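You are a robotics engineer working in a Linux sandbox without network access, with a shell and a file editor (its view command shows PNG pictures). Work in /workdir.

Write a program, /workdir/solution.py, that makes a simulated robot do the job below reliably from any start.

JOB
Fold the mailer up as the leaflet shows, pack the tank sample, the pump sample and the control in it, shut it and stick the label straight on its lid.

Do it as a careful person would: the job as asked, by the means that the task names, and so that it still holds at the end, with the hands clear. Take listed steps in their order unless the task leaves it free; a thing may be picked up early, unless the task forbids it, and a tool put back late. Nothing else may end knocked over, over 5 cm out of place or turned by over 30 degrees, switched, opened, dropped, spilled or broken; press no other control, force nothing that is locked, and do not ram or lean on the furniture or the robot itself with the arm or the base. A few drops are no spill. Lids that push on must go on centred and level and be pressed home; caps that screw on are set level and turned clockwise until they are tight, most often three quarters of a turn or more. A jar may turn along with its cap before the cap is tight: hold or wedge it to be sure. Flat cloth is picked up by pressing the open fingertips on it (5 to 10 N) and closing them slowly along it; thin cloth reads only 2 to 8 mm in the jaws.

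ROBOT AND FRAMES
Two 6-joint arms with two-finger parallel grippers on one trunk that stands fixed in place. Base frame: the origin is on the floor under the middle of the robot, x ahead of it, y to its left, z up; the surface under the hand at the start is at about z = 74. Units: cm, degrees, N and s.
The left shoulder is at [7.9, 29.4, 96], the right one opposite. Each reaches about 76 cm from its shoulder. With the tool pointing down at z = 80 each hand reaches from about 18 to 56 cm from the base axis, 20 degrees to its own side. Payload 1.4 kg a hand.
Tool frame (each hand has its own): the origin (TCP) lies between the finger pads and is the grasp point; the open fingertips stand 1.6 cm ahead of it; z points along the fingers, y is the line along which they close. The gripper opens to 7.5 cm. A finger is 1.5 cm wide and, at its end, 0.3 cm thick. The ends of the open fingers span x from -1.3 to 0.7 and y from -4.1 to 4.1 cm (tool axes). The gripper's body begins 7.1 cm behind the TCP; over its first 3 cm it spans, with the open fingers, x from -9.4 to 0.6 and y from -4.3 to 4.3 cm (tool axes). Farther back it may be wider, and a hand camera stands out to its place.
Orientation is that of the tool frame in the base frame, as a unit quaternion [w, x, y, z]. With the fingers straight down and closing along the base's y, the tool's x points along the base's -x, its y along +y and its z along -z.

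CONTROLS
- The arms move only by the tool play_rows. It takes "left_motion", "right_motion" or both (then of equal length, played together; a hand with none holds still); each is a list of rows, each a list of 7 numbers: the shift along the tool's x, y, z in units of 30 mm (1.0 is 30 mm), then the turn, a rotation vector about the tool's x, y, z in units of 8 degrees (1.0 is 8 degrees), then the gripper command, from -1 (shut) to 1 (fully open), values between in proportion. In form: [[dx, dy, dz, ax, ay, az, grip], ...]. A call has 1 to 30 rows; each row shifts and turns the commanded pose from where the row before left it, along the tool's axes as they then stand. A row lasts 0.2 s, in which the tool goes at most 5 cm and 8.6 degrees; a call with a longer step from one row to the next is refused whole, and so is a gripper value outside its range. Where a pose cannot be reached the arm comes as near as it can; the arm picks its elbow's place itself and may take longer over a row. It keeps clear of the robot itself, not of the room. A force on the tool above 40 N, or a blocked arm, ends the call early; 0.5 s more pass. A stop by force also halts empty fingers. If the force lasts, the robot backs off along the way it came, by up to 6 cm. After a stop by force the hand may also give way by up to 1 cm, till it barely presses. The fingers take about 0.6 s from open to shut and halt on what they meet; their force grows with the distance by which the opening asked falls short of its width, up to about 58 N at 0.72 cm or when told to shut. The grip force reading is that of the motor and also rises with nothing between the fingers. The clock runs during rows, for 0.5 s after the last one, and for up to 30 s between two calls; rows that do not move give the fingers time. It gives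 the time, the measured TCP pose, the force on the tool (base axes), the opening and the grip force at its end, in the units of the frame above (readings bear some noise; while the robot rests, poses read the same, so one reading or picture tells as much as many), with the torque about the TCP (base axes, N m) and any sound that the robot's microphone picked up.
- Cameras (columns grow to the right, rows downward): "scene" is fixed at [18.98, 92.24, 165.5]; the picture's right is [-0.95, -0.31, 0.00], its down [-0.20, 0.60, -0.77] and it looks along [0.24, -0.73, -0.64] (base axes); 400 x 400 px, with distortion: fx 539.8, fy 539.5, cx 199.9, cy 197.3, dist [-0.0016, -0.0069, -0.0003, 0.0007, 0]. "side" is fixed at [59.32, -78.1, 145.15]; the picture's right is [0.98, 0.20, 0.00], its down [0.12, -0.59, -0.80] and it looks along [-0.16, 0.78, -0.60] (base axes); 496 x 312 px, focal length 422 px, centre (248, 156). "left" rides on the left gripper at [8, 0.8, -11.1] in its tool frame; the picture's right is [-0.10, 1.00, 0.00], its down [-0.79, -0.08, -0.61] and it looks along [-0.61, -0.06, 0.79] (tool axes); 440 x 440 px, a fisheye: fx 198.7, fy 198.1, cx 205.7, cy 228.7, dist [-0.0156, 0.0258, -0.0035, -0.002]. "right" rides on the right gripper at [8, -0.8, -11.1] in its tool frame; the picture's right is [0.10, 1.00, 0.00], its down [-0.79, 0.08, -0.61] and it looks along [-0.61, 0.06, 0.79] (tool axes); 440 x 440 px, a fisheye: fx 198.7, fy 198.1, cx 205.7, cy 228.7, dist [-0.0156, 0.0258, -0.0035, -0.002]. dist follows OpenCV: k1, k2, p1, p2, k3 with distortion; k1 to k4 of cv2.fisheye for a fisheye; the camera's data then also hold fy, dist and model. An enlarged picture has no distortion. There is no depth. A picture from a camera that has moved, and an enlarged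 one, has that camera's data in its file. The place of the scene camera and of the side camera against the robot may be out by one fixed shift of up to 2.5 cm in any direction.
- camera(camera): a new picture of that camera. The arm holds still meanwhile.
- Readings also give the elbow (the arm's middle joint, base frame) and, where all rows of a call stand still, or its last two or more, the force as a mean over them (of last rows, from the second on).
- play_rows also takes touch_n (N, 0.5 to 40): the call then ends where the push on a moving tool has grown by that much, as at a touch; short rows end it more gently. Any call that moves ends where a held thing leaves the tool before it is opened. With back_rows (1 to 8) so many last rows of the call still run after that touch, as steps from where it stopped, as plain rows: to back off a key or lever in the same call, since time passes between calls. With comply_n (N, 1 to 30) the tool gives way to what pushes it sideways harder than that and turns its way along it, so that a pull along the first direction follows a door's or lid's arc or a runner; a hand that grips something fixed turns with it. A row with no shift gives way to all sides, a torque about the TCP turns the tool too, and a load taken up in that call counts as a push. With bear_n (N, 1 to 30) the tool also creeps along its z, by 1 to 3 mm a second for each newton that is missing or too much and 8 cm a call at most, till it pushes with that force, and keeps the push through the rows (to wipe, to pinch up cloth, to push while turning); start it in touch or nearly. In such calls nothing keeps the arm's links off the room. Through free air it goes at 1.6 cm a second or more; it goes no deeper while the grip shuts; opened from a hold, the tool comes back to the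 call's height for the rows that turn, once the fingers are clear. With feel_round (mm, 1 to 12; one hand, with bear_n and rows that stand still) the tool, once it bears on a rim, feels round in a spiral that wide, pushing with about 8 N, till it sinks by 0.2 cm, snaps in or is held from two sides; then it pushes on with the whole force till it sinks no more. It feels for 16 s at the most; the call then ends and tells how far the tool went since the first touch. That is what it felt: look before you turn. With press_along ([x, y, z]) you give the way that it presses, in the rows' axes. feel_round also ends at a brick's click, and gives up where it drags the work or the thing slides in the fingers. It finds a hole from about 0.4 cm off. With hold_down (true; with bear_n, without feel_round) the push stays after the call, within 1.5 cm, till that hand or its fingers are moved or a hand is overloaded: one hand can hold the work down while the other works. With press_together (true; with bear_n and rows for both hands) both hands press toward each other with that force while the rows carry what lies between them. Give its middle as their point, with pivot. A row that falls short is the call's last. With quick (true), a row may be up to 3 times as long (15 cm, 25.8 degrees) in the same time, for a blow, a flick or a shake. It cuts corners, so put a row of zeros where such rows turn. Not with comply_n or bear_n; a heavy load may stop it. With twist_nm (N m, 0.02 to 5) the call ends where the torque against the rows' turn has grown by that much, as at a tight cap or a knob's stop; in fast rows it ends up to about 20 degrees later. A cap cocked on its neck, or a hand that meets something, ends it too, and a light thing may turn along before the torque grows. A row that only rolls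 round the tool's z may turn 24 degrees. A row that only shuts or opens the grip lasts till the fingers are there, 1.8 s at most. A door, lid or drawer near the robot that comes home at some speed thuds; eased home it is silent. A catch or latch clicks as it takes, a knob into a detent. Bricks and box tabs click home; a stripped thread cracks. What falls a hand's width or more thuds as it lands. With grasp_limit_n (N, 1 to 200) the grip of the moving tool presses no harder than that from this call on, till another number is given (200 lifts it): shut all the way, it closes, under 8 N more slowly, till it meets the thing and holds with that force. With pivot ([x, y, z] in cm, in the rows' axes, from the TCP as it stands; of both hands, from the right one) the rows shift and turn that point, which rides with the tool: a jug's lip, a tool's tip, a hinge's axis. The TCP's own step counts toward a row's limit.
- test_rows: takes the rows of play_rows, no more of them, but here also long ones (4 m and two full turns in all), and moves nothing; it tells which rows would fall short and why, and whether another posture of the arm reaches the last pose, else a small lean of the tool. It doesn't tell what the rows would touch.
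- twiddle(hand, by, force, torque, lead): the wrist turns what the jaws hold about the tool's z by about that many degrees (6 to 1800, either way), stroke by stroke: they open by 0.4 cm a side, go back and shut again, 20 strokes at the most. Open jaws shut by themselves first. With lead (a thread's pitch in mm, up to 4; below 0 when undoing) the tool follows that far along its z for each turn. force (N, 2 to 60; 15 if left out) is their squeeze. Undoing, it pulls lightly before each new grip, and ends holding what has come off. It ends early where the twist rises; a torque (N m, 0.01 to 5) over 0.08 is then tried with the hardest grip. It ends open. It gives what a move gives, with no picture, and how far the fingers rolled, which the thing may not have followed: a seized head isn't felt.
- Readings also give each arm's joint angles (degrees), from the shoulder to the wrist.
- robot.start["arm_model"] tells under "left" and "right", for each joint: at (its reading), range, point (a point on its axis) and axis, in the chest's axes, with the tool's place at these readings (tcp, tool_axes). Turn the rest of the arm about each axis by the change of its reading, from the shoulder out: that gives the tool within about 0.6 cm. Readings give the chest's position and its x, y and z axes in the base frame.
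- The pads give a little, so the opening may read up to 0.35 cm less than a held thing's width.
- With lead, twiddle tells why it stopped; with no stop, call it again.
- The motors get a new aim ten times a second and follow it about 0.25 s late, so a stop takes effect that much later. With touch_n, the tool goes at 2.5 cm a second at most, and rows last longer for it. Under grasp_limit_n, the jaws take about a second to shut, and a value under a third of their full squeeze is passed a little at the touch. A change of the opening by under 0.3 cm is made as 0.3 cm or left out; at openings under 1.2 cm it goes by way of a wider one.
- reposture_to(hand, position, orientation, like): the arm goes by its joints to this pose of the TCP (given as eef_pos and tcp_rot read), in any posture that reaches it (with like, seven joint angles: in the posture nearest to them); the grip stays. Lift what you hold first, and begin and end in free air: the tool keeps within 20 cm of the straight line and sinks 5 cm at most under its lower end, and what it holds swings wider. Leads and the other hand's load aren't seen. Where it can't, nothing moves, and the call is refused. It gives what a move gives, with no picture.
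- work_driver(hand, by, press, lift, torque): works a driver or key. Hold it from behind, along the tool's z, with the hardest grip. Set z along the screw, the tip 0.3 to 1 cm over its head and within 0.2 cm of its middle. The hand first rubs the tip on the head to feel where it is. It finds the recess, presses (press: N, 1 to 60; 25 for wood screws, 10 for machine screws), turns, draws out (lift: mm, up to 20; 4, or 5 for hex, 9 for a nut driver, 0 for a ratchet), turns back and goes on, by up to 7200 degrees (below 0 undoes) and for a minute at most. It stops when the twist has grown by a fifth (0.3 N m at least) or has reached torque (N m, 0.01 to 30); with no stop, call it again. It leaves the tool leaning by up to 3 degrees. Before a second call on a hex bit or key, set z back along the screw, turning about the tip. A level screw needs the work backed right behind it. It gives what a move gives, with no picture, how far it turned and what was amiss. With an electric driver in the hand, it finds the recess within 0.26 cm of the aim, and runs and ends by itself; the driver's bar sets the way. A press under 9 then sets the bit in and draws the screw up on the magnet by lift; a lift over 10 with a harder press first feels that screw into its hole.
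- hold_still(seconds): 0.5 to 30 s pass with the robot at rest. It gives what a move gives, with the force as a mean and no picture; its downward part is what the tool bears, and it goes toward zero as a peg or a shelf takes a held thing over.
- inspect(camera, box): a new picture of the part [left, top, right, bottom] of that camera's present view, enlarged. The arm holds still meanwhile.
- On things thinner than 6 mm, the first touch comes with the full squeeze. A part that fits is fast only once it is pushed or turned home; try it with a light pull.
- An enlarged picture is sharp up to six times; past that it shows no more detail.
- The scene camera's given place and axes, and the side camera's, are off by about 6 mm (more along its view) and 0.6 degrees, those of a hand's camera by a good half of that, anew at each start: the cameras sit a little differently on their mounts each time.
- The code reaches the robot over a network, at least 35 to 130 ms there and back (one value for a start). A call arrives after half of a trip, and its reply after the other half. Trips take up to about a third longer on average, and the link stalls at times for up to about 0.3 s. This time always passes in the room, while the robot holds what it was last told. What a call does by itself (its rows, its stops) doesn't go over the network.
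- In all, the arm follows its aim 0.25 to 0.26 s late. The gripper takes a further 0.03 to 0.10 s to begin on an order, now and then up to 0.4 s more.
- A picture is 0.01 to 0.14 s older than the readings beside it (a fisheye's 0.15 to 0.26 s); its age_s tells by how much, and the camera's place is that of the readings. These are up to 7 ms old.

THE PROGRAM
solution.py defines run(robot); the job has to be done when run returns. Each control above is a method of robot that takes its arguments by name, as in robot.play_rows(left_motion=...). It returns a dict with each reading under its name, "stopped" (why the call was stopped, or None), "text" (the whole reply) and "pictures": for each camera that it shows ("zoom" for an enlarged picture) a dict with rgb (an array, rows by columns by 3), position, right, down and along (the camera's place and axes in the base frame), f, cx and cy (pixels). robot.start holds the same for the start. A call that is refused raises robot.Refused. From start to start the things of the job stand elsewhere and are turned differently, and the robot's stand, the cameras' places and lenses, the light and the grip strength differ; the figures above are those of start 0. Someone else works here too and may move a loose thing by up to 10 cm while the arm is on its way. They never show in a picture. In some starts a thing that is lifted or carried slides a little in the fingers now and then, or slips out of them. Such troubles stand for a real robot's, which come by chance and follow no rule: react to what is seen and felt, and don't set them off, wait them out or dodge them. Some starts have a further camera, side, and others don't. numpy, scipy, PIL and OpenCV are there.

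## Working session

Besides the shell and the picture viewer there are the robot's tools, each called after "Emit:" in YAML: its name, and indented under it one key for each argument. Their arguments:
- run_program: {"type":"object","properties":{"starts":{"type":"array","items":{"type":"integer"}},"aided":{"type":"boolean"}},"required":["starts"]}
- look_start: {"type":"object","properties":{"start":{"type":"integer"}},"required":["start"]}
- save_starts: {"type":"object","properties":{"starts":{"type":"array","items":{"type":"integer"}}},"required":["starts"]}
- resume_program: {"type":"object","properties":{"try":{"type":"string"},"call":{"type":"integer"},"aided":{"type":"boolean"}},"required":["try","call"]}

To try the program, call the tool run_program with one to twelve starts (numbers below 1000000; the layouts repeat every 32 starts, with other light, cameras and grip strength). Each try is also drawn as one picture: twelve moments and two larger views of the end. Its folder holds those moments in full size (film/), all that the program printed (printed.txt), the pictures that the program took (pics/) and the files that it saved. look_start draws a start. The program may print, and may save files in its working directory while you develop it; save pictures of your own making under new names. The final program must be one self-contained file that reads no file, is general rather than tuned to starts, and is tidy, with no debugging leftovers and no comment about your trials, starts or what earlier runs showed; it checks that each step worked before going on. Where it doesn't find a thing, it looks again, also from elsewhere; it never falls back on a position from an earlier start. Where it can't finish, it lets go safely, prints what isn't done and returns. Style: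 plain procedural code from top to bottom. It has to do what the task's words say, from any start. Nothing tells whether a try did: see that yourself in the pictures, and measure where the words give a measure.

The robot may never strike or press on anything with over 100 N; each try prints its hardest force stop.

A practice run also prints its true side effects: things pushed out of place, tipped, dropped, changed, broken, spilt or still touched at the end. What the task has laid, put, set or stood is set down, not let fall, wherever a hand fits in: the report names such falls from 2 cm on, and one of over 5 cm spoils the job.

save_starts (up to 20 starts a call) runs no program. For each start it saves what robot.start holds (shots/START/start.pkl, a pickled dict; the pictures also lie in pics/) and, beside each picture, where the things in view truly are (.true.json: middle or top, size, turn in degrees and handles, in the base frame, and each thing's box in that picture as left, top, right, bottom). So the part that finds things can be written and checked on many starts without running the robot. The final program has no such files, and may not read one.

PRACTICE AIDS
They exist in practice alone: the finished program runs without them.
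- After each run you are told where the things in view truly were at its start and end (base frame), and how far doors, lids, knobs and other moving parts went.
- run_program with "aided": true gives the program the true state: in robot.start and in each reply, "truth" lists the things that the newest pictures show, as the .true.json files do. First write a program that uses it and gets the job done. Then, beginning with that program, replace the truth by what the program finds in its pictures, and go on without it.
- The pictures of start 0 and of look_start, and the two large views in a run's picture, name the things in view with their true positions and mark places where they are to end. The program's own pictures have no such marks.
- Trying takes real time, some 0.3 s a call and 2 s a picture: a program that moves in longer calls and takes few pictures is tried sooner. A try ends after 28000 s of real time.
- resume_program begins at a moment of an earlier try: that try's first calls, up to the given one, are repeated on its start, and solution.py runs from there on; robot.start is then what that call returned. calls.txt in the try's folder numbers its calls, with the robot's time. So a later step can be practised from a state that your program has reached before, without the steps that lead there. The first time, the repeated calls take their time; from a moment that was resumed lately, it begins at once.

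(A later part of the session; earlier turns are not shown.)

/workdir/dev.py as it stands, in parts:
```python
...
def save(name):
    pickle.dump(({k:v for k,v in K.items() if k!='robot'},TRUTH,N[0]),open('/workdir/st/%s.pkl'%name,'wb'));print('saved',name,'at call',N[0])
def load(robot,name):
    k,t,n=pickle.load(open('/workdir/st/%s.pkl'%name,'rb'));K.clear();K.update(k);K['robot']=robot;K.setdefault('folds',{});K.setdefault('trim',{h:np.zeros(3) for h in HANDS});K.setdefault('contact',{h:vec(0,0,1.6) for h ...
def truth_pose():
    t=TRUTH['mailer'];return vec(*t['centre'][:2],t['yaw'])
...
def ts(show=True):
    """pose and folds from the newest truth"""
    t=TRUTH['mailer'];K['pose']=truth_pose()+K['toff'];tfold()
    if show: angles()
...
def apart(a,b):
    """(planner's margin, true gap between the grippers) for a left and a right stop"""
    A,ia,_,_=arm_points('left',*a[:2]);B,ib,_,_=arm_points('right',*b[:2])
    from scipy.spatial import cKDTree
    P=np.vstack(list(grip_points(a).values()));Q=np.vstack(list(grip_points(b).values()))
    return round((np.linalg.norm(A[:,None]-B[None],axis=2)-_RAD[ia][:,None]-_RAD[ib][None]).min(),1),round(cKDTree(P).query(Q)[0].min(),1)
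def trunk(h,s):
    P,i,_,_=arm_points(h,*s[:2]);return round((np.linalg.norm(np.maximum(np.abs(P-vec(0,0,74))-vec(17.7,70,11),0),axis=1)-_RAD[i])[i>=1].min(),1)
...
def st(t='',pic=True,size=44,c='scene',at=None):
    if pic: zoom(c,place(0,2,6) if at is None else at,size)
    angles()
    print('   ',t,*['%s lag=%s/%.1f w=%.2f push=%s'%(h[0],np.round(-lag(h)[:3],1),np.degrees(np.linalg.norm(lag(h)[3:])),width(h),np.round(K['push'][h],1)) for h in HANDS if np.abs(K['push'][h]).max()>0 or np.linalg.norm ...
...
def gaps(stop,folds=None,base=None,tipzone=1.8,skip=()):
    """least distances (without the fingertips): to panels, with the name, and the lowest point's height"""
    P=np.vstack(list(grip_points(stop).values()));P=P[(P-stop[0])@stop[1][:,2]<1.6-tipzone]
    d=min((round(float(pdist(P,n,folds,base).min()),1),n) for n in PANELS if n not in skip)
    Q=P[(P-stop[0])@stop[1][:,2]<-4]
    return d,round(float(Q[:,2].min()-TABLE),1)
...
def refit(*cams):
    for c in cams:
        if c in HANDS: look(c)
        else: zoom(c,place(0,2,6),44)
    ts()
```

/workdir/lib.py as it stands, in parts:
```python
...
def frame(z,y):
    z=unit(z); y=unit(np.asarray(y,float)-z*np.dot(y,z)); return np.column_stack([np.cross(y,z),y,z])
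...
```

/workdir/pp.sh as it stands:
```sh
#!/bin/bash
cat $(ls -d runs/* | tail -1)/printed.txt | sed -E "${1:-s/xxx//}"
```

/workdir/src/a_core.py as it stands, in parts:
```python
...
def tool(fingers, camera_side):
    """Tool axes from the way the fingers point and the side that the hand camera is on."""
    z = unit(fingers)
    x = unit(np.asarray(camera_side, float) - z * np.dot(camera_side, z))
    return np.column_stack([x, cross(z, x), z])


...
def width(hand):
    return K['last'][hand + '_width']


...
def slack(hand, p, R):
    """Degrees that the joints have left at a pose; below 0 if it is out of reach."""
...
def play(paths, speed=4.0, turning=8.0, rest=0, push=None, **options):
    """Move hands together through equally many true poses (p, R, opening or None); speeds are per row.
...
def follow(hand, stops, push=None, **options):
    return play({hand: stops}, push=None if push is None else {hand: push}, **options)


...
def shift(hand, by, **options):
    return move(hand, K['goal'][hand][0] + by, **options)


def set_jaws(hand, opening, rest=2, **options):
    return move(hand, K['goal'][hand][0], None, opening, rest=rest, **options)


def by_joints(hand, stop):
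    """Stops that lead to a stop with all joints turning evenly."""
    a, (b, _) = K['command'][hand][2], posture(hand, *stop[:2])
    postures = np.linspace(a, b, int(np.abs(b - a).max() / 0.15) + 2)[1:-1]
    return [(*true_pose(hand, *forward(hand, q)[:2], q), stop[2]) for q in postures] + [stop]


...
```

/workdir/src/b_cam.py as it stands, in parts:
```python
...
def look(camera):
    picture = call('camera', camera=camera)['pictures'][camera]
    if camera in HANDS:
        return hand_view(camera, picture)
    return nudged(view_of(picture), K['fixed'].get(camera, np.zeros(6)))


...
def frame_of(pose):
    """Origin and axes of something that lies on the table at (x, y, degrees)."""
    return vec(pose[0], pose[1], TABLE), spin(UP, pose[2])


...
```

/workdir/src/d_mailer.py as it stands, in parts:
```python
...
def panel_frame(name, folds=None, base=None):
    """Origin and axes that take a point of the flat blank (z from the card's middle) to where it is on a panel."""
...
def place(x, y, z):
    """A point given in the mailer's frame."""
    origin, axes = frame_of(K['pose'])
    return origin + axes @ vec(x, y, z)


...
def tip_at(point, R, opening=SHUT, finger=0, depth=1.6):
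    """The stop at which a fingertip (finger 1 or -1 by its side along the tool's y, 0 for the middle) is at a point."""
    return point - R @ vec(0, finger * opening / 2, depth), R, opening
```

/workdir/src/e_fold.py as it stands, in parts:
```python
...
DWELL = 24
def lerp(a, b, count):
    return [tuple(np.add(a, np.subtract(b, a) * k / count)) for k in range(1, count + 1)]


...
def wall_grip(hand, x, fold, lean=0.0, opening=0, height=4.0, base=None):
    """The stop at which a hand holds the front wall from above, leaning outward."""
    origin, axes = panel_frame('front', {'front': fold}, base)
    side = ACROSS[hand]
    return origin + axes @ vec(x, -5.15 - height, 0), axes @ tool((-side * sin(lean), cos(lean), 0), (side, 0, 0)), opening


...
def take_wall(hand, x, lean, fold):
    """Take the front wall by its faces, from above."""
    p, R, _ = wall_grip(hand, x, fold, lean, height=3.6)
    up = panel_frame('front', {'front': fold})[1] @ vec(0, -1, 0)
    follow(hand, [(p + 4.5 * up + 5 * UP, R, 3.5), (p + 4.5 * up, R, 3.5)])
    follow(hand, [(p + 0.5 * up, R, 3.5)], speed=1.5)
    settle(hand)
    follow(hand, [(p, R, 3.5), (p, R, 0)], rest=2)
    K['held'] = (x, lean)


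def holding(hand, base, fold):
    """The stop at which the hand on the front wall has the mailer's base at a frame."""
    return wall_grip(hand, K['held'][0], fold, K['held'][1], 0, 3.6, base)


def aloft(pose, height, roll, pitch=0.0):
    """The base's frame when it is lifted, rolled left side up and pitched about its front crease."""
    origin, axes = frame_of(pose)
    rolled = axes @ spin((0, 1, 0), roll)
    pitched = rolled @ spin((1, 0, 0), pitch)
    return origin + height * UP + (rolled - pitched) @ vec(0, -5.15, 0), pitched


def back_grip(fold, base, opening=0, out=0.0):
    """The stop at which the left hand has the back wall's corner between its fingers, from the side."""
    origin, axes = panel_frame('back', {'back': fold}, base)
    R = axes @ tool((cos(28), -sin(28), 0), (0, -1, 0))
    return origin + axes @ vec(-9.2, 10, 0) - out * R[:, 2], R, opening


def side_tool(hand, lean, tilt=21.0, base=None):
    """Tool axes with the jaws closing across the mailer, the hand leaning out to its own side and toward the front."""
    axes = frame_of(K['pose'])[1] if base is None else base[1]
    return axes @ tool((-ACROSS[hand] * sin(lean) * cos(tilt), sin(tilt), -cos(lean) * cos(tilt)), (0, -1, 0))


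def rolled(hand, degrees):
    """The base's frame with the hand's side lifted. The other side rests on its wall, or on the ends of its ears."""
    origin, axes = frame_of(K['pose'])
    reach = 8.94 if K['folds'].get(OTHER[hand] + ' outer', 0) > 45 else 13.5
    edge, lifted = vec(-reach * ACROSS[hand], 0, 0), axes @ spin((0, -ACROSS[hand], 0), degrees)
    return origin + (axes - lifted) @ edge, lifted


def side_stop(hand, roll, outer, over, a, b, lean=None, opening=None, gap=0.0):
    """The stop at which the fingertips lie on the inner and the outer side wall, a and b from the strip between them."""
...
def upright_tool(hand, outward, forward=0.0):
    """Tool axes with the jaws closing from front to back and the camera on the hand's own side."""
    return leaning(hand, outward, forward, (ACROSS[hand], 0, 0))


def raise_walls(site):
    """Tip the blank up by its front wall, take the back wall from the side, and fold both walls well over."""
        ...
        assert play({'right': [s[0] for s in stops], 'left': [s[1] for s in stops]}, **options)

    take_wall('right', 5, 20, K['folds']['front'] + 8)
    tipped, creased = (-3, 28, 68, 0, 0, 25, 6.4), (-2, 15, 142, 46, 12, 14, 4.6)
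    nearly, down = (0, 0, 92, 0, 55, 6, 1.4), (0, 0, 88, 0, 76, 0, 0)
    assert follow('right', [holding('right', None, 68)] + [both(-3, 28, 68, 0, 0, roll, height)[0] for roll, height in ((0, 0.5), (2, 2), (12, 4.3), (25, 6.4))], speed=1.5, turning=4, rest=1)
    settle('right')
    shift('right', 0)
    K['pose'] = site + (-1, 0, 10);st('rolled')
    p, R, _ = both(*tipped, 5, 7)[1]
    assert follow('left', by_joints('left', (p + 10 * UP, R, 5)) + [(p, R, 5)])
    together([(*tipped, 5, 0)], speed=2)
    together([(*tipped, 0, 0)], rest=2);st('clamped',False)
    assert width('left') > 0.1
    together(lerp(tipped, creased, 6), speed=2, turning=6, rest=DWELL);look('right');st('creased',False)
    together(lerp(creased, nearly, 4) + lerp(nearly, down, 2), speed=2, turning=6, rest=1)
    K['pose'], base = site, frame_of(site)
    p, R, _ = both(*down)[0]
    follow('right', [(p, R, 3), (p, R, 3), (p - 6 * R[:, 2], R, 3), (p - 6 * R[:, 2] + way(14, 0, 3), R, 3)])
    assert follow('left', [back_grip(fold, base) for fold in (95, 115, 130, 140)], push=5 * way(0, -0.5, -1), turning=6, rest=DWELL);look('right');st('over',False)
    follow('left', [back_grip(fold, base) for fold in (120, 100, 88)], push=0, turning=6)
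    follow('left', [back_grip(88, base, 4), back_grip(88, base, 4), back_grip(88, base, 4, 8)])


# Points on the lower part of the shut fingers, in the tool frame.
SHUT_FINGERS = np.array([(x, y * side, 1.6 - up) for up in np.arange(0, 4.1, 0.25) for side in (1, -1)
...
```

```bash
cd /workdir; cp src/e_fold.py old_fold_v1.py; python3 - <<'E'
s=open('src/e_fold.py').read()
i=s.index("# Points on the lower part of the shut fingers")
s=s[:i]
s=s.replace('''    K['held'] = (x, lean)


def holding(hand, base, fold):
    """The stop at which the hand on the front wall has the mailer's base at a frame."""
    return wall_grip(hand, K['held'][0], fold, K['held'][1], 0, 3.6, base)
''','''    K['held'] = (x, lean)


def holding(hand, base, fold=88):
    """The stop at which the hand that holds a wall has the mailer's base at a frame."""
    if K['held'] == 'back':
        return back_grip(fold, base, 0, -1.5)
    return wall_grip(hand, K['held'][0], fold, K['held'][1], 0, 3.6, base)
''')
s=s.replace('''    """The base's frame with the hand's side lifted. The other side rests on its wall, or on the ends of its ears."""
    origin, axes = frame_of(K['pose'])
    reach = 8.94 if K['folds'].get(OTHER[hand] + ' outer', 0) > 45 else 13.5''','''    """The base's frame with the hand's side lifted. The other side rests on its wall, or on the end of its flat strip."""
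    origin, axes = frame_of(K['pose'])
    reach = 8.94 if K['folds'].get(OTHER[hand] + ' outer', 0) > 45 else 19''')
s+='''# Points on the lower part of a finger, from its pad outward, in the tool frame.
FINGER_END = np.array([(x, y, 1.6 - up) for up in np.arange(0, 4.1, 0.25) for x, y in (
    (0.65, 0), (-0.55 - 0.86 * up, 0), (0.65, 0.2 + 0.186 * up + 0.24 * max(up - 2.85, 0)), (-0.55 - 0.86 * up, 0.2 + 0.07 * up))])


def touching(name, x, y, R, folds, fingers=(1, -1)):
    """Where the fingertips are when the given fingers, with their tips over a point of a panel, just touch its outside."""
    origin, axes = panel_frame(name, folds)
    tip = origin + axes @ vec(x, y, 0)
    points = (tip + np.vstack([FINGER_END * (1, f, 1) - (0, 0, 1.6) for f in fingers]) @ R.T - origin) @ axes
    outline = np.float32(PANELS[name][3])
    depth = max(z for u, v, z in points if cv2.pointPolygonTest(outline, (u, v), False) >= 0)
    return tip - (depth + CARD / 2) * axes[:, 2]


def back_ear_stop(hand, fold):
    name, R = hand + ' back ear', side_tool(hand, 45, np.interp(fold, (30, 120), (6, 28)))
    return tip_at(touching(name, ACROSS[hand] * 11.9, 7.4, R, {name: fold, 'back': 88}), R)


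def front_ear_stop(hand, fold, backing):
    """The rear finger on the ear; the other one is in front of the wall, so far from the base's middle."""
    name, R = hand + ' front ear', upright_tool(hand, 31)
    rear = 1 if R[:, 1] @ way(0, 1, 0) > 0 else -1
    tip = touching(name, ACROSS[hand] * 11.7, -8.2, R, {name: fold, 'front': 87}, (rear,))
    return tip_at(tip, R, max(1.3, (tip - place(0, -backing, 0)) @ way(0, 1, 0)), rear)


def fold_back_ear(hand, most=154):
    """Sweep the ear round with the shut fingers till it lies near its wall, and hold it there a moment."""
    start = K['folds'].get(hand + ' back ear', 0) - 25
    p, R, _ = back_ear_stop(hand, start)
    assert follow(hand, by_joints(hand, (p - 6 * R[:, 2] + 2 * UP, R, SHUT)) + [(p - 4 * R[:, 2], R, SHUT), (p, R, SHUT)], speed=3)
    for a, b in ((start, 70), (70, 125), (125, most)):
        assert follow(hand, [back_ear_stop(hand, fold) for fold in np.linspace(a, b, 6)[1:]], speed=1, rest=DWELL * (b == most),
                      push=(1 + b / 100) * panel_frame(hand + ' back ear', {hand + ' back ear': b})[1][:, 2])
    look(hand);st('ear',False)
    p, R, _ = back_ear_stop(hand, 62)
    follow(hand, [back_ear_stop(hand, fold) for fold in (135, 115, 95, 78, 62)], speed=1, push=0)
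    follow(hand, [(p - 6 * R[:, 2], R, SHUT)])


def fold_front_ear(hand, most=146):
    """Sweep the ear round with one finger and pinch it toward its wall, which that stands upright."""
    start = K['folds'].get(hand + ' front ear', 0) - 35
    p, R, wide = front_ear_stop(hand, start, 7)
    assert follow(hand, by_joints(hand, (p - 6 * R[:, 2] + 2 * UP, R, wide)) + [(p - 4 * R[:, 2], R, wide), (p, R, wide)], speed=3)
    assert follow(hand, [front_ear_stop(hand, fold, 7) for fold in np.linspace(start, 100, 8)[1:]], speed=1, push=1.5 * way(-ACROSS[hand], 0, 0))
    look(hand);st('ear100',False)
    assert follow(hand, [front_ear_stop(hand, *step) for step in lerp((100, 7), (most, 5.2), 4)], speed=0.7, rest=DWELL, push=1.5 * way(-ACROSS[hand], 0, 0))
    look(hand);st('ear',False)
    follow(hand, [front_ear_stop(hand, *step) for step in lerp((most, 5.2), (110, 5.2), 2) + lerp((110, 5.2), (62, 7), 4)], speed=0.4, push=0)
    p, R, wide = front_ear_stop(hand, 62, 7)
    follow(hand, [(p - 7 * R[:, 2], R, wide)])


def raise_side(hand):
    """Roll the mailer, get a finger under the side's flat strip and fold it up."""
    other = OTHER[hand]

    def together(steps, **options):
        assert play({hand: [side_stop(hand, *step) for step in steps], other: [holding(other, rolled(hand, step[0])) for step in steps]}, **options)

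    p, R, _ = side_stop(hand, 10, 0, 0, 7.5, 0, 65, SHUT, 2.6)
    assert follow(hand, by_joints(hand, (p + 7 * UP, R, SHUT)))
    follow(other, [holding(other, rolled(hand, roll)) for roll in (3, 7, 10)], push=-1 * UP, turning=3, speed=1, rest=1)
    under, touch = (10, 0, 0, 3.2, 0, 65, SHUT, 2.6), (8, 15, 10, 3.2, 0, 62, SHUT, 0.2)
    half, level, up = (2, 45, 15, 3.3, 0, 55, SHUT, 0.2), (0, 60, 15, 3.5, 0, 55, SHUT, 0.2), (0, 90, 25, 3.5, 0, 55, SHUT, 0.2)
    follow(hand, [(p, R, SHUT)], speed=2);look(hand);st('lifted',False)
    follow(hand, [side_stop(hand, *under)], speed=2)
    together(lerp(under, touch, 2) + lerp(touch, half, 3) + [level], speed=1.5)
    shift(other, 0, push=-12 * UP)
    follow(hand, [side_stop(hand, *step) for step in lerp(level, up, 3)], speed=1, push=3 * way(-ACROSS[hand], 0, 0), rest=10);look(hand);st('raised',False)
    follow(hand, [side_stop(hand, 0, fold, 10, 3.5, 0, 55, SHUT, 0.2) for fold in (75, 60, 45, 35)], speed=1.5, push=0)
    p, R, _ = side_stop(hand, 0, 35, 10, 4, 0, 55, 5, 1.2)
    follow(hand, [(p - 3 * R[:, 2], R, SHUT)])
    set_jaws(hand, 5);look(hand);st('rest',False)


def roll_over(hand):
    """Stand the side wall up, turn its inner half over with the upper finger and squeeze the two halves together."""
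    side = ACROSS[hand]
    follow(hand, [side_stop(hand, 0, fold, 10, 4, 0, 55, 5, 0.2) for fold in np.linspace(35, 88, 5)], speed=1.5, push=2 * way(-side, 0, 0))
    for a, b in (((10, 55), (50, 52)), ((50, 52), (90, 45))):
        follow(hand, [side_stop(hand, 0, 90, over, 4, 0, lean, 5.4, 0.1) for over, lean in lerp(a, b, 3)], speed=1,
               push=4 * way(-side * cos(b[0]), 0, -sin(b[0])), rest=1);look(hand);st(str(b),False)
    for a, b in ((90, 125), (125, 155), (155, 180)):
        follow(hand, [side_stop(hand, 0, 90, over, 4, 3.8) for over in np.linspace(a, b, 4)[1:]], speed=1, turning=4,
               push=-(3 + 4 * sin(b)) * UP, rest=1);look(hand);st(str(b),False)


def hold_front(hand):
    p, R, _ = wall_grip(hand, 6 * ACROSS[hand], 87, 30, 3.5, 13)
    assert follow(hand, by_joints(hand, (p, R, 3.5)))
    take_wall(hand, 6 * ACROSS[hand], 30, K['folds']['front'])
    assert width(hand) > 0.1
    follow(hand, [holding(hand, None)], push=-12 * UP)


def let_go(hand):
    shift(hand, 0, push=0)
    set_jaws(hand, 3)
    shift(hand, -8 * K['goal'][hand][1][:, 2])
    shift(hand, way(ACROSS[hand] * 8, 0, 2))


def slide(hand, pose):
    """Slide the mailer to a pose by the wall that is held."""
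    follow(hand, [holding(hand, None)], push=0)
    assert follow(hand, [holding(hand, frame_of(pose))], speed=2, turning=5)
    follow(hand, [holding(hand, frame_of(pose))], push=-12 * UP, rest=1)
    K['pose'] = pose
'''
open('src/e_fold.py','w').write(s)
E
cat > t.py <<'E'
from dev import *
load(None,'over');print(K['pose'],K['toff'],truth_pose());K['folds']={'front':87,'back':88};K['held']='back'
F=holding('left',frame_of(K['pose']));print('fork',slack('left',*F[:2]),gaps(F,skip=('back','left back ear','lid','left wing')))
for r in (5,10): 
    F2=holding('left',rolled('right',r));print('fork rolled',slack('left',*F2[:2]),gaps(F2,base=rolled('right',r),skip=('back','left back ear','lid','left wing')))
o,M=frame_of(K['pose'])
for f in(-25,0,30,60,90,120,140,154):
    S=back_ear_stop('right',f);print('back',f,M.T@(S[0]+1.6*S[1][:,2]-o),round(slack('right',*S[:2])),gaps(S,skip=('right back ear',),tipzone=0),apart(F,S))
K['folds']['right back ear']=85
for f,b in((-35,7),(0,7),(30,7),(60,7),(100,7),(120,6.2),(146,5.2)):
    S=front_ear_stop('right',f,b);print('front',f,M.T@(S[0]+1.6*S[1][:,2]-o),round(S[2],1),round(slack('right',*S[:2])),gaps(S,skip=('right front ear',),tipzone=0),apart(F,S))
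E
python3 t.py
```

```text
[39.9 -2.98 -90.17] [-0.9 -0.18 -0.17] [40.8 -2.8 -90]
fork 21.419256550617945 ((1.0, 'left inner'), 1.1)
fork rolled 16.371973120051788 ((1.0, 'left inner'), 0.9)
fork rolled 11.363275331091533 ((1.0, 'left inner'), 0.7)
back -25 [10.84 8.26 2.29] 36 ((1.6, 'right wing'), 5.0) (np.float64(18.0), np.float64(17.0))
back 0 [11.9 6.29 2.36] 36 ((1.9, 'right outer'), 5.1) (np.float64(19.0), np.float64(18.0))
back 30 [11.85 4.22 2.43] 36 ((1.9, 'right outer'), 5.1) (np.float64(19.0), np.float64(18.0))
back 60 [10.78 2.61 2.49] 38 ((1.8, 'right wing'), 5.0) (np.float64(18.1), np.float64(17.1))
back 90 [8.93 1.81 2.52] 32 ((0.7, 'right wing'), 4.9) (np.float64(16.3), np.float64(15.4))
back 120 [7.07 2.09 2.51] 25 ((0.2, 'right wing'), 4.6) (np.float64(14.4), np.float64(13.5))
back 140 [6.17 2.66 2.49] 27 ((0.0, 'right wing'), 4.5) (np.float64(13.3), np.float64(12.5))
back 154 [5.65 3.23 2.47] 29 ((0.0, 'right wing'), 4.5) (np.float64(12.7), np.float64(11.8))
front -35 [10.28 -9 3.04] 1.3 24 ((2.5, 'front'), 7.6) (np.float64(21.5), np.float64(17.5))
front 0 [11.7 -6.64 3.16] 1.3 29 ((2.0, 'front'), 7.7) (np.float64(21.5), np.float64(18.2))
front 30 [11.7 -5.72 3.24] 2.6 31 ((2.2, 'front'), 7.8) (np.float64(21.0), np.float64(18.1))
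front 60 [10.89 -4.99 3.32] 4.0 33 ((1.9, 'front'), 7.9) (np.float64(19.9), np.float64(17.2))
front 100 [8.73 -4.5 3.37] 5.0 36 ((1.4, 'front'), 7.9) (np.float64(17.7), np.float64(15.0))
front 120 [7.45 -4.2 3.36] 4.0 38 ((0.6, 'front'), 7.9) (np.float64(16.4), np.float64(13.7))
front 146 [6.06 -4.17 3.31] 2.1 39 ((0.0, 'front'), 7.9) (np.float64(15.2), np.float64(12.3))
```

```bash
cd /workdir; python3 - <<'E'
s=open('src/e_fold.py').read()
s=s.replace("def back_grip(fold, base, opening=0, out=0.0):","def back_grip(fold, base, opening=0, out=0.0, dip=28):").replace("R = axes @ tool((cos(28), -sin(28), 0), (0, -1, 0))","R = axes @ tool((cos(dip), -sin(dip), 0), (0, -1, 0))")
s=s.replace("return back_grip(fold, base, 0, -1.5)","return back_grip(fold, base, 0, -1.8, 38)").replace("np.interp(fold, (30, 120), (6, 28))","np.interp(fold, (30, 140), (6, 39))")
open('src/e_fold.py','w').write(s)
E
python3 t.py | head -11
cat > solution.py <<'E'
import sys; sys.path.insert(0,'/workdir')
from dev import *
def run(robot):
    load(robot,'over');base=frame_of(K['pose'])
    follow('left', [back_grip(fold, base) for fold in (120, 100, 88)], push=0, turning=6)
    K['held']='back'
    p,R,_=holding('left',base)
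    follow('left',[back_grip(88,base,1.2),back_grip(88,base,1.2),(p,R,1.2),(p,R,0)],speed=1,rest=2)
    shift('left',0,push=-10*UP)
    refit('right','scene');st('held',False)
    shift('left',0)
    save('forked')
    fold_back_ear('right');refit('right')
    fold_front_ear('right');refit('right');st('ears',False)
    save('earsR2')
    raise_side('right');ts()
    save('raisedR2')
    roll_over('right')
    set_jaws('right',0.5,push=-8*UP);look('right');st('squeezed',False)
    set_jaws('right',2.5,push=0);look('right');st('open',False)
E
```

```text
[39.9 -2.98 -90.17] [-0.9 -0.18 -0.17] [40.8 -2.8 -90]
fork 31.042423335615922 ((0.3, 'tuck'), 3.2)
fork rolled 25.963869796336382 ((0.3, 'tuck'), 2.9)
fork rolled 20.82747344498514 ((0.3, 'tuck'), 2.6)
back -25 [10.84 8.26 2.29] 36 ((1.6, 'right wing'), 5.0) (np.float64(18.0), np.float64(17.0))
back 0 [11.9 6.29 2.36] 36 ((1.9, 'right outer'), 5.1) (np.float64(19.0), np.float64(17.9))
back 30 [11.85 4.22 2.43] 36 ((1.9, 'right outer'), 5.1) (np.float64(19.0), np.float64(17.9))
back 60 [10.79 2.61 2.49] 39 ((2.0, 'right outer'), 5.0) (np.float64(18.1), np.float64(17.0))
back 90 [8.96 1.81 2.52] 28 ((1.1, 'right wing'), 4.7) (np.float64(16.3), np.float64(15.3))
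back 120 [7.04 2.11 2.51] 21 ((0.8, 'right wing'), 4.3) (np.float64(14.3), np.float64(13.3))
back 140 [6.12 2.72 2.49] 18 ((1.0, 'right wing'), 3.9) (np.float64(13.3), np.float64(12.2))
```

Emit:
resume_program:
  try: "063_start29"
  call: 75
  aided: true

```text
start 29: the program ran to its end; ended at 204 s after 50 calls; force stops 0; side effects: lab box left dust is still touched; lab box left back ear is still touched; picture: runs/078_start29/film.png
truly, at the start (base frame, cm): mailer middle [39.6, -6.9, 74.1], turned -90.0 degrees; tank sample middle [58.1, 24.5, 75.7], turned -67.0 degrees; mailer inside top [40.0, -6.9, 74.3], turned -90.0 degrees; pump sample middle [47.1, 17.0, 75.7], turned -46.0 degrees; control middle [58.3, 9.7, 75.7], turned 124.0 degrees; label middle [48.1, -35.8, 81.5], turned -74.0 degrees; mailer right outer wall middle [39.6, -18.6, 74.1], turned to -0.0 degrees (shut 90.0, open 0.0); mailer right front ear middle [31.7, -17.6, 74.1], turned to -0.0 degrees (shut 90.0, open 0.0); mailer right wall top middle [39.6, -21.9, 74.1], turned to -0.0 degrees (shut 90.0, open 0.0); red lead middle [38.4, 56.0, 74.2]; mailer right inner wall middle [39.6, -25.0, 74.1], turned to -0.0 degrees (shut 90.0, open 0.0); white lead middle [38.4, 44.0, 74.2]; mailer front wall middle [31.6, -6.9, 74.1], turned to 0.0 degrees (shut 90.0, open 0.0); mailer right back ear middle [47.5, -17.6, 74.1], turned to 0.0 degrees (shut 90.0, open 0.0); mailer back wall middle [47.7, -6.9, 74.1], turned to -0.0 degrees (shut 90.0, open 0.0); red plug middle [50.4, 53.8, 74.6], turned -90.0 degrees
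truly, at the end (base frame, cm): mailer middle [40.5, -7.4, 74.2], turned -104.0 degrees; tank sample middle [58.1, 24.5, 75.7], turned -67.0 degrees; mailer inside top [40.9, -7.5, 74.3], turned -104.0 degrees; pump sample middle [48.3, 17.9, 75.7], turned -57.0 degrees; control middle [55.7, 16.9, 75.7], turned 64.0 degrees; label middle [48.1, -35.8, 81.5], turned -74.0 degrees; mailer left back ear middle [48.3, 1.8, 76.9], turned to 0.2 degrees (shut 90.0, open 0.0); mailer right outer wall middle [37.7, -18.8, 74.2], turned to 0.0 degrees (shut 90.0, open 0.0); mailer right back ear middle [42.0, -18.4, 77.0], turned to 35.3 degrees (shut 90.0, open 0.0); mailer right front ear middle [31.4, -16.2, 76.4], turned to 0.5 degrees (shut 90.0, open 0.0); mailer left lid wing middle [48.7, 0.7, 84.9], turned to 1.6 degrees (shut 90.0, open 0.0); mailer right wall top middle [37.0, -22.0, 74.2], turned to 1.0 degrees (shut 90.0, open 0.0); mailer left outer wall middle [43.3, 4.0, 74.2], turned to 0.8 degrees (shut 90.0, open 0.0); mailer left wall top middle [44.1, 7.2, 74.2], turned to 0.9 degrees (shut 90.0, open 0.0); mailer right inner wall middle [36.2, -25.0, 74.3], turned to 1.0 degrees (shut 90.0, open 0.0); mailer front wall middle [33.9, -5.8, 76.5], turned to 54.4 degrees (shut 90.0, open 0.0)
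truly, parts that move: mailer right outer wall turns from 90 (shut) to 0 (open) degrees: -0 at the start, -0 to 0.7 on the way, 0 at the end; mailer right front ear turns from 90 (shut) to 0 (open) degrees: -0 at the start, -4.1 to 0.8 on the way, 0.5 at the end; mailer right wall top turns from 90 (shut) to 0 (open) degrees: -0 at the start, -0 to 1 on the way, 1 at the end; mailer right inner wall turns from 90 (shut) to 0 (open) degrees: -0 at the start, -0 to 1.2 on the way, 1 at the end; mailer front wall turns from 90 (shut) to 0 (open) degrees: 0 at the start, 0 to 54.4 on the way, 54.4 at the end; mailer right back ear turns from 90 (shut) to 0 (open) degrees: 0 at the start, -1.3 to 65.4 on the way, 35.3 at the end; mailer back wall turns from 90 (shut) to 0 (open) degrees: -0 at the start, -0 to 135.9 on the way, 85.7 at the end; mailer left back ear turns from 90 (shut) to 0 (open) degrees: -0.1 at the start, -1.1 to 19.8 on the way, 0.2 at the end
, 75.4] -110.0 6 Rwalltop=1 Rinner=1 ~front=50 Rbackear=35 back=84 Louter=3 Lbackear=5 ~lid=-2 ~Rlidwing=23 Llidwing=4
    lifted l lag=[0 0.1 0]/1.7 w=0.20 push=[0 0 -1 0 0 0] r lag=[0.2 0 0.1]/0.7 w=0.00 push=[0 0 0 0 0 0]
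   T#106 [40.5, -7.4, 74.2] -103.0 0 ~Rwalltop=1 ~Rinner=1 ~front=50 Rbackear=35 back=86 lid=-2 Rlidwing=39 Llidwing=2
    raised l lag=[0.2 -0.1 0.8]/3.7 w=0.20 push=[0 0 -12 0 0 0] r lag=[0.2 0 0.4]/0.9 w=0.00 push=[0.8 2.9 0 0 0 0]
   T#110 [40.5, -7.4, 74.2] -104.0 0 Rwalltop=1 Rinner=1 ~front=50 ~Rbackear=35 back=86 ~lid=-2 ~Rlidwing=22 Llidwing=2
    rest l lag=[0.2 -0.2 0.8]/3.6 w=0.20 push=[0 0 -12 0 0 0] r lag=[0 0.2 -0.1]/0.5 w=5.05 push=[0 0 0 0 0 0]
   T#110 [40.5, -7.4, 74.2] -104.0 0 Rwalltop=1 Rinner=1 ~front=50 ~Rbackear=35 back=86 ~lid=-2 ~Rlidwing=22 Llidwing=2
saved raisedR2 at call 110
   T#113 [40.5, -7.4, 74.2] -104.0 0 Rwalltop=1 ~Rinner=1 ~front=50 Rbackear=35 ~back=86 ~lid=-2 Rlidwing=22 Llidwing=2
    (50, 52) l lag=[0.2 -0.2 0.8]/3.6 w=0.20 push=[0 0 -12 0 0 0] r lag=[-0.6 0.2 -0.6]/2.0 w=5.45 push=[0.6 2.5 -3.1 0 0 0]
   T#115 [40.5, -7.4, 74.2] -104.0 0 Rwalltop=1 ~Rinner=1 front=54 Rbackear=35 ~back=86 ~lid=-2 Rlidwing=22 Llidwing=2
    (90, 45) l lag=[0.2 -0.2 0.8]/3.6 w=0.20 push=[0 0 -12 0 0 0] r lag=[-1 -0.6 -1.4]/3.6 w=5.45 push=[0 0 -4 0 0 0]
   T#117 [40.5, -7.4, 74.1] -104.0 0 Rwalltop=1 ~Rinner=1 front=54 Rbackear=35 ~back=86 ~lid=-2 ~Rlidwing=22 Llidwing=2
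    125 l lag=[0.2 -0.2 0.8]/3.6 w=0.20 push=[0 0 -12 0 0 0] r lag=[-1.4 -0.2 -1.4]/3.5 w=4.49 push=[0 0 -6.3 0 0 0]
   T#119 [40.5, -7.4, 74.2] -104.0 0 Rwalltop=1 Rinner=1 front=54 Rbackear=35 ~back=86 ~lid=-2 ~Rlidwing=22 Llidwing=2
    155 l lag=[0.2 -0.2 0.8]/3.6 w=0.20 push=[0 0 -12 0 0 0] r lag=[-1.6 -0.8 -1.3]/3.7 w=2.67 push=[0 0 -4.7 0 0 0]
   T#121 [40.5, -7.4, 74.2] -104.0 0 Rwalltop=1 Rinner=1 front=54 Rbackear=35 ~back=86 ~lid=-2 ~Rlidwing=22 Llidwing=2
    180 l lag=[0.2 -0.2 0.8]/3.6 w=0.20 push=[0 0 -12 0 0 0] r lag=[-0.8 -0.2 -0.7]/1.8 w=0.96 push=[0 0 -3 0 0 0]
   T#123 [40.5, -7.4, 74.1] -104.0 0 Rwalltop=1 Rinner=1 front=54 Rbackear=35 ~back=86 ~lid=-2 ~Rlidwing=22 Llidwing=2
    squeezed l lag=[0.2 -0.2 0.8]/3.6 w=0.20 push=[0 0 -12 0 0 0] r lag=[-1.2 -0.2 -1.3]/3.2 w=0.49 push=[0 0 -8 0 0 0]
   T#125 [40.5, -7.4, 74.2] -104.0 0 Rwalltop=1 Rinner=1 front=54 Rbackear=35 ~back=86 ~lid=-2 ~Rlidwing=22 Llidwing=2
    open l lag=[0.2 -0.2 0.8]/3.6 w=0.20 push=[0 0 -12 0 0 0] r lag=[-0.4 -0.3 -0.4]/1.1 w=2.51 push=[0 0 0 0 0 0]
```

```bash
cd /workdir; ./pp.sh | head -24
```

```text
   T#80 [40.6, -5.7, 74.2] -95.0 0 ~Rwalltop=12 Rinner=1 ~front=55 ~Rbackear=1 back=88 Lbackear=5 lid=-2 ~Rlidwing=1 Llidwing=5
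   T#80 [40.6, -5.7, 74.2] -95.0 0 ~Rwalltop=12 Rinner=1 ~front=55 ~Rbackear=1 back=88 Lbackear=5 lid=-2 ~Rlidwing=1 Llidwing=5
    held l lag=[0.5 -0.4 0.9]/2.7 w=0.20 push=[0 0 -10 0 0 0] r lag=[0.1 0 0.1]/0.3 w=3.00 push=[0 0 0 0 0 0]
saved forked at call 81
   T#86 [40.7, -4.4, 74.2] -98.0 0 Rwalltop=1 ~Rinner=1 ~front=55 Rbackear=65 back=87 Lbackear=10 ~lid=-2 Rlidwing=45 Llidwing=7
    ear l lag=[1.1 0.4 0.9]/2.9 w=0.20 push=[0 0 -10 0 0 0] r lag=[2 -2 0.9]/6.1 w=0.00 push=[2.4 0.9 -0.1 0 0 0]
   T#89 [39.8, -3.6, 74.2] -106.0 0 Rwalltop=1 Rinner=1 ~front=55 Rbackear=35 ~back=87 Lbackear=17 ~lid=-2 Rlidwing=23 Llidwing=12
   T#92 [39.9, -4.0, 74.1] -104.0 0 Rwalltop=1 ~Rinner=1 front=53 Rbackear=35 ~back=88 Lbackear=15 ~lid=-2 ~Rlidwing=23 Llidwing=10
    ear100 l lag=[1 0.2 0.9]/2.7 w=0.20 push=[0 0 -10 0 0 0] r lag=[-1.4 -0.7 -0.4]/3.3 w=5.08 push=[0.4 1.4 0 0 0 0]
   T#94 [41.0, -3.8, 74.2] -108.0 0 Rfrontear=-2 Rwalltop=1 ~Rinner=1 front=50 ~Rbackear=35 back=91 Lbackear=20 ~lid=-2 ~Rlidwing=23 Llidwing=14
    ear l lag=[2 -0.1 0.9]/4.8 w=0.23 push=[0 0 -10 0 0 0] r lag=[-3.3 -1.9 -0.6]/7.8 w=2.18 push=[0.4 1.4 0 0 0 0]
   T#97 [41.0, -4.2, 74.1] -105.0 0 Rwalltop=1 ~Rinner=1 ~front=50 ~Rbackear=35 back=91 Lbackear=16 ~lid=-2 Rlidwing=23 Llidwing=11
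   T#97 [41.0, -4.2, 74.1] -105.0 0 Rwalltop=1 ~Rinner=1 ~front=50 ~Rbackear=35 back=91 Lbackear=16 ~lid=-2 Rlidwing=23 Llidwing=11
    ears l lag=[1.8 -0.1 0.8]/4.2 w=0.23 push=[0 0 -10 0 0 0] r lag=[-0.2 -0.1 -0.3]/0.8 w=3.99 push=[0 0 0 0 0 0]
saved earsR2 at call 97
   T#101 [39.6, -6.0, 75.4] -110.0 6 Rwalltop=1 Rinner=1 ~front=50 Rbackear=35 back=84 Louter=3 Lbackear=5 ~lid=-2 ~Rlidwing=23 Llidwing=4
    lifted l lag=[0 0.1 0]/1.7 w=0.20 push=[0 0 -1 0 0 0] r lag=[0.2 0 0.1]/0.7 w=0.00 push=[0 0 0 0 0 0]
   T#106 [40.5, -7.4, 74.2] -103.0 0 ~Rwalltop=1 ~Rinner=1 ~front=50 Rbackear=35 back=86 lid=-2 Rlidwing=39 Llidwing=2
    raised l lag=[0.2 -0.1 0.8]/3.7 w=0.20 push=[0 0 -12 0 0 0] r lag=[0.2 0 0.4]/0.9 w=0.00 push=[0.8 2.9 0 0 0 0]
   T#110 [40.5, -7.4, 74.2] -104.0 0 Rwalltop=1 Rinner=1 ~front=50 ~Rbackear=35 back=86 ~lid=-2 ~Rlidwing=22 Llidwing=2
    rest l lag=[0.2 -0.2 0.8]/3.6 w=0.20 push=[0 0 -12 0 0 0] r lag=[0 0.2 -0.1]/0.5 w=5.05 push=[0 0 0 0 0 0]
   T#110 [40.5, -7.4, 74.2] -104.0 0 Rwalltop=1 Rinner=1 ~front=50 ~Rbackear=35 back=86 ~lid=-2 ~Rlidwing=22 Llidwing=2
saved raisedR2 at call 110
   T#113 [40.5, -7.4, 74.2] -104.0 0 Rwalltop=1 ~Rinner=1 ~front=50 Rbackear=35 ~back=86 ~lid=-2 Rlidwing=22 Llidwing=2
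```

```bash
cd /workdir; cat > t.py <<'E'
from dev import *
load(None,'pried');K['held']=(5,20);site=vec(41.5,-2,-90);K['pose']=site
def both(x, yaw, front, pitch, back, roll, height, opening=0, out=0,dip=28):
    base = aloft(site + (x, 0, yaw), height, roll, pitch)
    return holding('right', base, front), back_grip(back, base, opening, out,dip),base,{'front':front,'back':back}
steps=dict(tipped=(-3, 28, 68, 0, 0, 25, 6.4),creased=(-2, 15, 142, 46, 12, 14, 4.6),cr150=(-2, 15, 152, 54, 8, 14, 5.0),nearly=(0, 0, 92, 0, 55, 6, 1.4),down=(0, 0, 88, 0, 76, 0, 0))
for dip,out in((28,0),(28,-1.8),(33,-1.8),(38,-1.8)):
  print(dip,out)
  for n,s in steps.items():
    r,l,base,f=both(*s,0,out,dip)
    print('  ',n,round(slack('right',*r[:2])),round(slack('left',*l[:2])),gaps(l,f,base,skip=('back','left back ear','lid','left wing','tuck')),gaps(r,f,base,skip=('front','right front ear')),apart(l,r),trunk('right',r),trunk('left',l))
  r,l,base,f=both(*steps['tipped'],5,7,dip);print('   approach',round(slack('left',*l[:2])),gaps(l,f,base))
  for b in(88,115,130,140,146):
    l=back_grip(b,frame_of(site),0,out,dip);f={'front':80,'back':b}
    print('   over',b,round(slack('left',*l[:2])),gaps(l,f,skip=('back','left back ear','lid','left wing','tuck')))
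E
python3 t.py | sed 's/np.float64//g'
```

```text
28 0
   tipped 27 12 ((2.5, 'left inner'), 7.2) ((3.7, 'base'), 7.8) ((19.7), (18.9)) 12.8 19.1
   creased 41 29 ((2.5, 'left inner'), 18.5) ((1.8, 'base'), 9.8) ((10.1), (7.3)) 16.9 23.1
   cr150 40 32 ((2.5, 'left inner'), 19.9) ((0.6, 'back'), 10.1) ((8.8), (6.4)) 17.4 22.6
   nearly 49 0 ((2.2, 'left inner'), 5.0) ((3.6, 'base'), 8.0) ((16.1), (13.7)) 15.3 31.9
   down 49 17 ((2.3, 'left inner'), 1.7) ((3.6, 'base'), 7.4) ((15.1), (11.9)) 14.1 28.8
   approach 12 ((3.1, 'left wing'), 9.8)
   over 88 20 ((2.2, 'left inner'), 1.9)
   over 115 27 ((2.0, 'left inner'), 1.5)
   over 130 28 ((1.7, 'left inner'), 1.1)
   over 140 15 ((0.7, 'left front ear'), 0.8)
   over 146 5 ((0.5, 'left inner'), 0.5)
28 -1.8
   tipped 27 12 ((1.6, 'left inner'), 6.5) ((3.7, 'base'), 7.8) ((18.1), (17.3)) 12.8 18.9
   creased 41 30 ((1.6, 'left inner'), 17.5) ((1.8, 'base'), 9.8) ((8.9), (6.0)) 16.9 22.7
   cr150 40 32 ((1.6, 'left inner'), 18.8) ((0.6, 'back'), 10.1) ((7.5), (4.9)) 17.4 22.2
   nearly 49 9 ((1.2, 'left inner'), 4.2) ((3.6, 'base'), 8.0) ((15.4), (13.1)) 15.3 31.5
   down 49 17 ((1.0, 'left inner'), 0.9) ((3.6, 'base'), 7.4) ((13.9), (10.3)) 14.1 28.6
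   approach 12 ((3.1, 'left wing'), 9.8)
   over 88 21 ((0.9, 'left inner'), 1.0)
   over 115 29 ((0.5, 'left inner'), 0.8)
   over 130 31 ((0.2, 'left inner'), 0.5)
   over 140 16 ((0.0, 'left front ear'), 0.2)
   over 146 6 ((0.0, 'left front ear'), 0.0)
33 -1.8
   tipped 27 10 ((2.6, 'left inner'), 6.2) ((3.7, 'base'), 7.8) ((18.1), (17.2)) 12.8 19.7
   creased 41 32 ((2.6, 'left inner'), 18.4) ((1.8, 'base'), 9.8) ((9.0), (6.1)) 16.9 23.5
   cr150 40 35 ((2.6, 'left inner'), 19.8) ((0.6, 'back'), 10.1) ((7.6), (5.0)) 17.4 23.0
   nearly 49 9 ((2.3, 'left inner'), 5.1) ((3.6, 'base'), 8.0) ((15.4), (12.8)) 15.3 31.6
   down 49 22 ((2.0, 'left inner'), 1.9) ((3.6, 'base'), 7.4) ((13.4), (9.6)) 14.1 28.7
   approach 9 ((2.8, 'left wing'), 9.3)
   over 88 26 ((1.9, 'left inner'), 2.1)
   over 115 35 ((1.5, 'left inner'), 1.7)
   over 130 30 ((0.9, 'left front ear'), 1.3)
   over 140 18 ((0.0, 'left front ear'), 0.9)
   over 146 8 ((0.0, 'left front ear'), 0.5)
38 -1.8
   tipped 27 9 ((3.5, 'left outer'), 5.8) ((3.7, 'base'), 7.8) ((18.0), (17.2)) 12.8 20.6
   creased 41 30 ((3.5, 'left outer'), 18.5) ((1.8, 'base'), 9.8) ((9.0), (6.2)) 16.9 24.4
   cr150 40 33 ((3.5, 'left outer'), 20.1) ((0.6, 'back'), 10.1) ((7.7), (5.1)) 17.4 23.9
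   nearly 49 8 ((3.3, 'left inner'), 5.9) ((3.6, 'base'), 8.0) ((15.5), (12.3)) 15.3 31.5
   down 49 27 ((3.1, 'left inner'), 3.0) ((3.6, 'base'), 7.4) ((12.9), (8.9)) 14.1 28.8
   approach 0 ((2.6, 'left wing'), 8.7)
   over 88 30 ((3.0, 'left inner'), 3.2)
   over 115 40 ((2.5, 'left inner'), 2.7)
   over 130 30 ((0.7, 'left front ear'), 2.1)
   over 140 20 ((0.0, 'left front ear'), 1.6)
   over 146 10 ((0.0, 'left front ear'), 0.8)
```

```bash
cd /workdir; python3 - <<'E'
s=open('src/e_fold.py').read()
s=s.replace("def back_grip(fold, base, opening=0, out=0.0, dip=28):","def back_grip(fold, base, opening=0, out=0.0):").replace("R = axes @ tool((cos(dip), -sin(dip), 0), (0, -1, 0))","R = axes @ tool((cos(34), -sin(34), 0), (0, -1, 0))")
s=s.replace("vec(-9.2, 10, 0) - out","vec(-7.7, 9.2, 0) - out").replace("return back_grip(fold, base, 0, -1.8, 38)","return back_grip(fold, base)")
s=s.replace("(-2, 15, 142, 46, 12, 14, 4.6)","(-2, 15, 150, 52, 6, 14, 5)").replace("both(*tipped, 5, 7)","both(*tipped, 5, 8.5)")
s=s.replace("for fold in (95, 115, 130, 140)], push=5 * way(0, -0.5, -1), turning=6, rest=DWELL);look('right');st('over',False)","for fold in (95, 115, 130)], push=5 * way(0, -0.5, -1), turning=6, rest=DWELL);look('right');st('over',False)")
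s=s.replace('''    follow('left', [back_grip(fold, base) for fold in (120, 100, 88)], push=0, turning=6)
    follow('left', [back_grip(88, base, 4), back_grip(88, base, 4), back_grip(88, base, 4, 8)])
''','''    follow('left', [back_grip(fold, base) for fold in (115, 100, 88)], push=-8 * UP, turning=6)
    K['held'] = 'back'
''')
s=s.replace("    K['pose'] = site + (-1, 0, 10);st('rolled')\n","    K['pose'] = site + (-1, 0, 10)\n")
open('src/e_fold.py','w').write(s)
E
grep -n "def take_wall" -A12 src/e_fold.py | head -5; cat runs/071*/solution.py
cat > solution.py <<'E'
import sys; sys.path.insert(0,'/workdir')
from dev import *
def run(robot):
    load(robot,'pried');refit('right')
    raise_walls(vec(41.5,-2,-90))
    refit('right','scene');st('held',False)
    shift('left',0)
    save('forked')
    fold_back_ear('right');refit('right')
    fold_front_ear('right');refit('right');st('ears',False)
    save('earsR2')
    assert K['folds']['right back ear']>70 and K['folds']['right front ear']>70
    raise_side('right');ts()
    save('raisedR2')
    roll_over('right')
    set_jaws('right',0.5,push=-8*UP);look('right');st('squeezed',False)
    set_jaws('right',2.5,push=0);look('right');st('open',False)
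E
```

```text
72:def take_wall(hand, x, lean, fold):
73-    """Take the front wall by its faces, from above."""
74-    p, R, _ = wall_grip(hand, x, fold, lean, height=3.6)
75-    up = panel_frame('front', {'front': fold})[1] @ vec(0, -1, 0)
76-    follow(hand, [(p + 4.5 * up + 5 * UP, R, 3.5), (p + 4.5 * up, R, 3.5)])
import sys; sys.path.insert(0,'/workdir')
from dev import *
def run(robot):
    load(robot,'pried');refit('right')
    raise_walls(vec(41.5,-2,-90));refit('left','scene');save('walls')
    hold_front('left');refit('left')
    fold_ear('right','back',150);refit('right')
    fold_ear('right','front',150);refit('right');save('earsR')
```

Emit:
resume_program:
  try: "030_start29"
  call: 58
  aided: true

```text
start 29: the program crashed; ended at 104 s after 7 calls; force stops 0; side effects: lab box front is still touched; picture: runs/079_start29/film.png
truly, at the start (base frame, cm): mailer middle [39.6, -6.9, 74.1], turned -90.0 degrees; tank sample middle [58.1, 24.5, 75.7], turned -67.0 degrees; mailer inside top [40.0, -6.9, 74.3], turned -90.0 degrees; pump sample middle [47.1, 17.0, 75.7], turned -46.0 degrees; control middle [58.3, 9.7, 75.7], turned 124.0 degrees; label middle [48.1, -35.8, 81.5], turned -74.0 degrees; mailer right outer wall middle [39.6, -18.6, 74.1], turned to -0.0 degrees (shut 90.0, open 0.0); mailer right front ear middle [31.7, -17.6, 74.1], turned to -0.0 degrees (shut 90.0, open 0.0); mailer right wall top middle [39.6, -21.9, 74.1], turned to -0.0 degrees (shut 90.0, open 0.0); red lead middle [38.4, 56.0, 74.2]; mailer right inner wall middle [39.6, -25.0, 74.1], turned to -0.0 degrees (shut 90.0, open 0.0); white lead middle [38.4, 44.0, 74.2]; mailer front wall middle [31.6, -6.9, 74.1], turned to 0.0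 degrees (shut 90.0, open 0.0); mailer right back ear middle [47.5, -17.6, 74.1], turned to 0.0 degrees (shut 90.0, open 0.0); mailer back wall middle [47.7, -6.9, 74.1], turned to -0.0 degrees (shut 90.0, open 0.0); red plug middle [50.4, 53.8, 74.6], turned -90.0 degrees
truly, at the end (base frame, cm): mailer middle [40.0, -2.0, 80.2], turned -61.0 degrees; tank sample middle [58.1, 24.5, 75.7], turned -67.0 degrees; mailer inside top [40.4, -1.8, 80.3], turned -61.0 degrees; pump sample middle [46.3, 17.5, 75.7], turned -50.0 degrees; control middle [55.7, 16.6, 75.7], turned 69.0 degrees; label middle [48.1, -35.8, 81.5], turned -74.0 degrees; mailer front wall middle [35.0, -6.0, 82.8], turned to 63.3 degrees (shut 90.0, open 0.0); mailer right front ear middle [39.7, -14.6, 78.5], turned to 0.0 degrees (shut 90.0, open 0.0); mailer right outer wall middle [45.2, -11.5, 75.6], turned to 2.6 degrees (shut 90.0, open 0.0); mailer right wall top middle [46.6, -14.1, 74.6], turned to 10.0 degrees (shut 90.0, open 0.0); mailer left lid wing middle [49.5, 13.8, 83.4], turned to 0.1 degrees (shut 90.0, open 0.0); mailer right inner wall middle [48.2, -16.9, 74.4], turned to 8.8 degrees (shut 90.0, open 0.0); mailer left back ear middle [42.1, 10.6, 84.1], turned to 0.2 degrees (shut 90.0, open 0.0); mailer left front ear middle [30.3, 2.7, 86.9], turned to 0.0 degrees (shut 90.0, open 0.0); mailer back wall middle [47.0, 2.0, 79.8], turned to 0.2 degrees (shut 90.0, open 0.0); mailer right back ear middle [51.6, -6.7, 75.6], turned to 0.2 degrees (shut 90.0, open 0.0)
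truly, parts that move: mailer right outer wall turns from 90 (shut) to 0 (open) degrees: -0 at the start, -0 to 2.6 on the way, 2.6 at the end; mailer right front ear turns from 90 (shut) to 0 (open) degrees: -0 at the start, -0 to -0 on the way, 0 at the end; mailer right wall top turns from 90 (shut) to 0 (open) degrees: -0 at the start, -0.1 to 10 on the way, 10 at the end; mailer right inner wall turns from 90 (shut) to 0 (open) degrees: -0 at the start, -0 to 8.8 on the way, 8.8 at the end; mailer front wall turns from 90 (shut) to 0 (open) degrees: 0 at the start, 0 to 63.3 on the way, 63.3 at the end; mailer right back ear turns from 90 (shut) to 0 (open) degrees: 0 at the start, 0 to 0.2 on the way, 0.2 at the end; mailer back wall turns from 90 (shut) to 0 (open) degrees: -0 at the start, -0 to 0.2 on the way, 0.2 at the end; mailer left front ear turns from 90 (shut) to 0 (open) degrees: 0 at the start, 0 to 0 on the way, 0 at the end
   T#59 [42.6, -6.8, 74.2] -90.0 0 front=51
   ! 65 left hand out of reach, approached as far as the arm can: row 15 (row 15: joint 4 at its end (1 is at the shoulder); short by 0.4 cm and 3.0 degrees)
Traceback (most recent call last):
  File "solution.py", line 5, in run
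    raise_walls(vec(41.5,-2,-90))
    ~~~~~~~~~~~^^^^^^^^^^^^^^^^^^
  File "/workdir/src/e_fold.py", line 154, in raise_walls
    assert follow('left', by_joints('left', (p + 10 * UP, R, 5)) + [(p, R, 5)])
           ~~~~~~^^^^^^^^^^^^^^^^^^^^^^^^^^^^^^^^^^^^^^^^^^^^^^^^^^^^^^^^^^^^^^
AssertionError
```

```bash
cd /workdir; ./pp.sh | head -26
```

```text
   T#59 [42.6, -6.8, 74.2] -90.0 0 front=51
   ! 65 left hand out of reach, approached as far as the arm can: row 15 (row 15: joint 4 at its end (1 is at the shoulder); short by 0.4 cm and 3.0 degrees)
Traceback (most recent call last):
  File "solution.py", line 5, in run
    raise_walls(vec(41.5,-2,-90))
    ~~~~~~~~~~~^^^^^^^^^^^^^^^^^^
  File "/workdir/src/e_fold.py", line 154, in raise_walls
    assert follow('left', by_joints('left', (p + 10 * UP, R, 5)) + [(p, R, 5)])
           ~~~~~~^^^^^^^^^^^^^^^^^^^^^^^^^^^^^^^^^^^^^^^^^^^^^^^^^^^^^^^^^^^^^^
AssertionError
```

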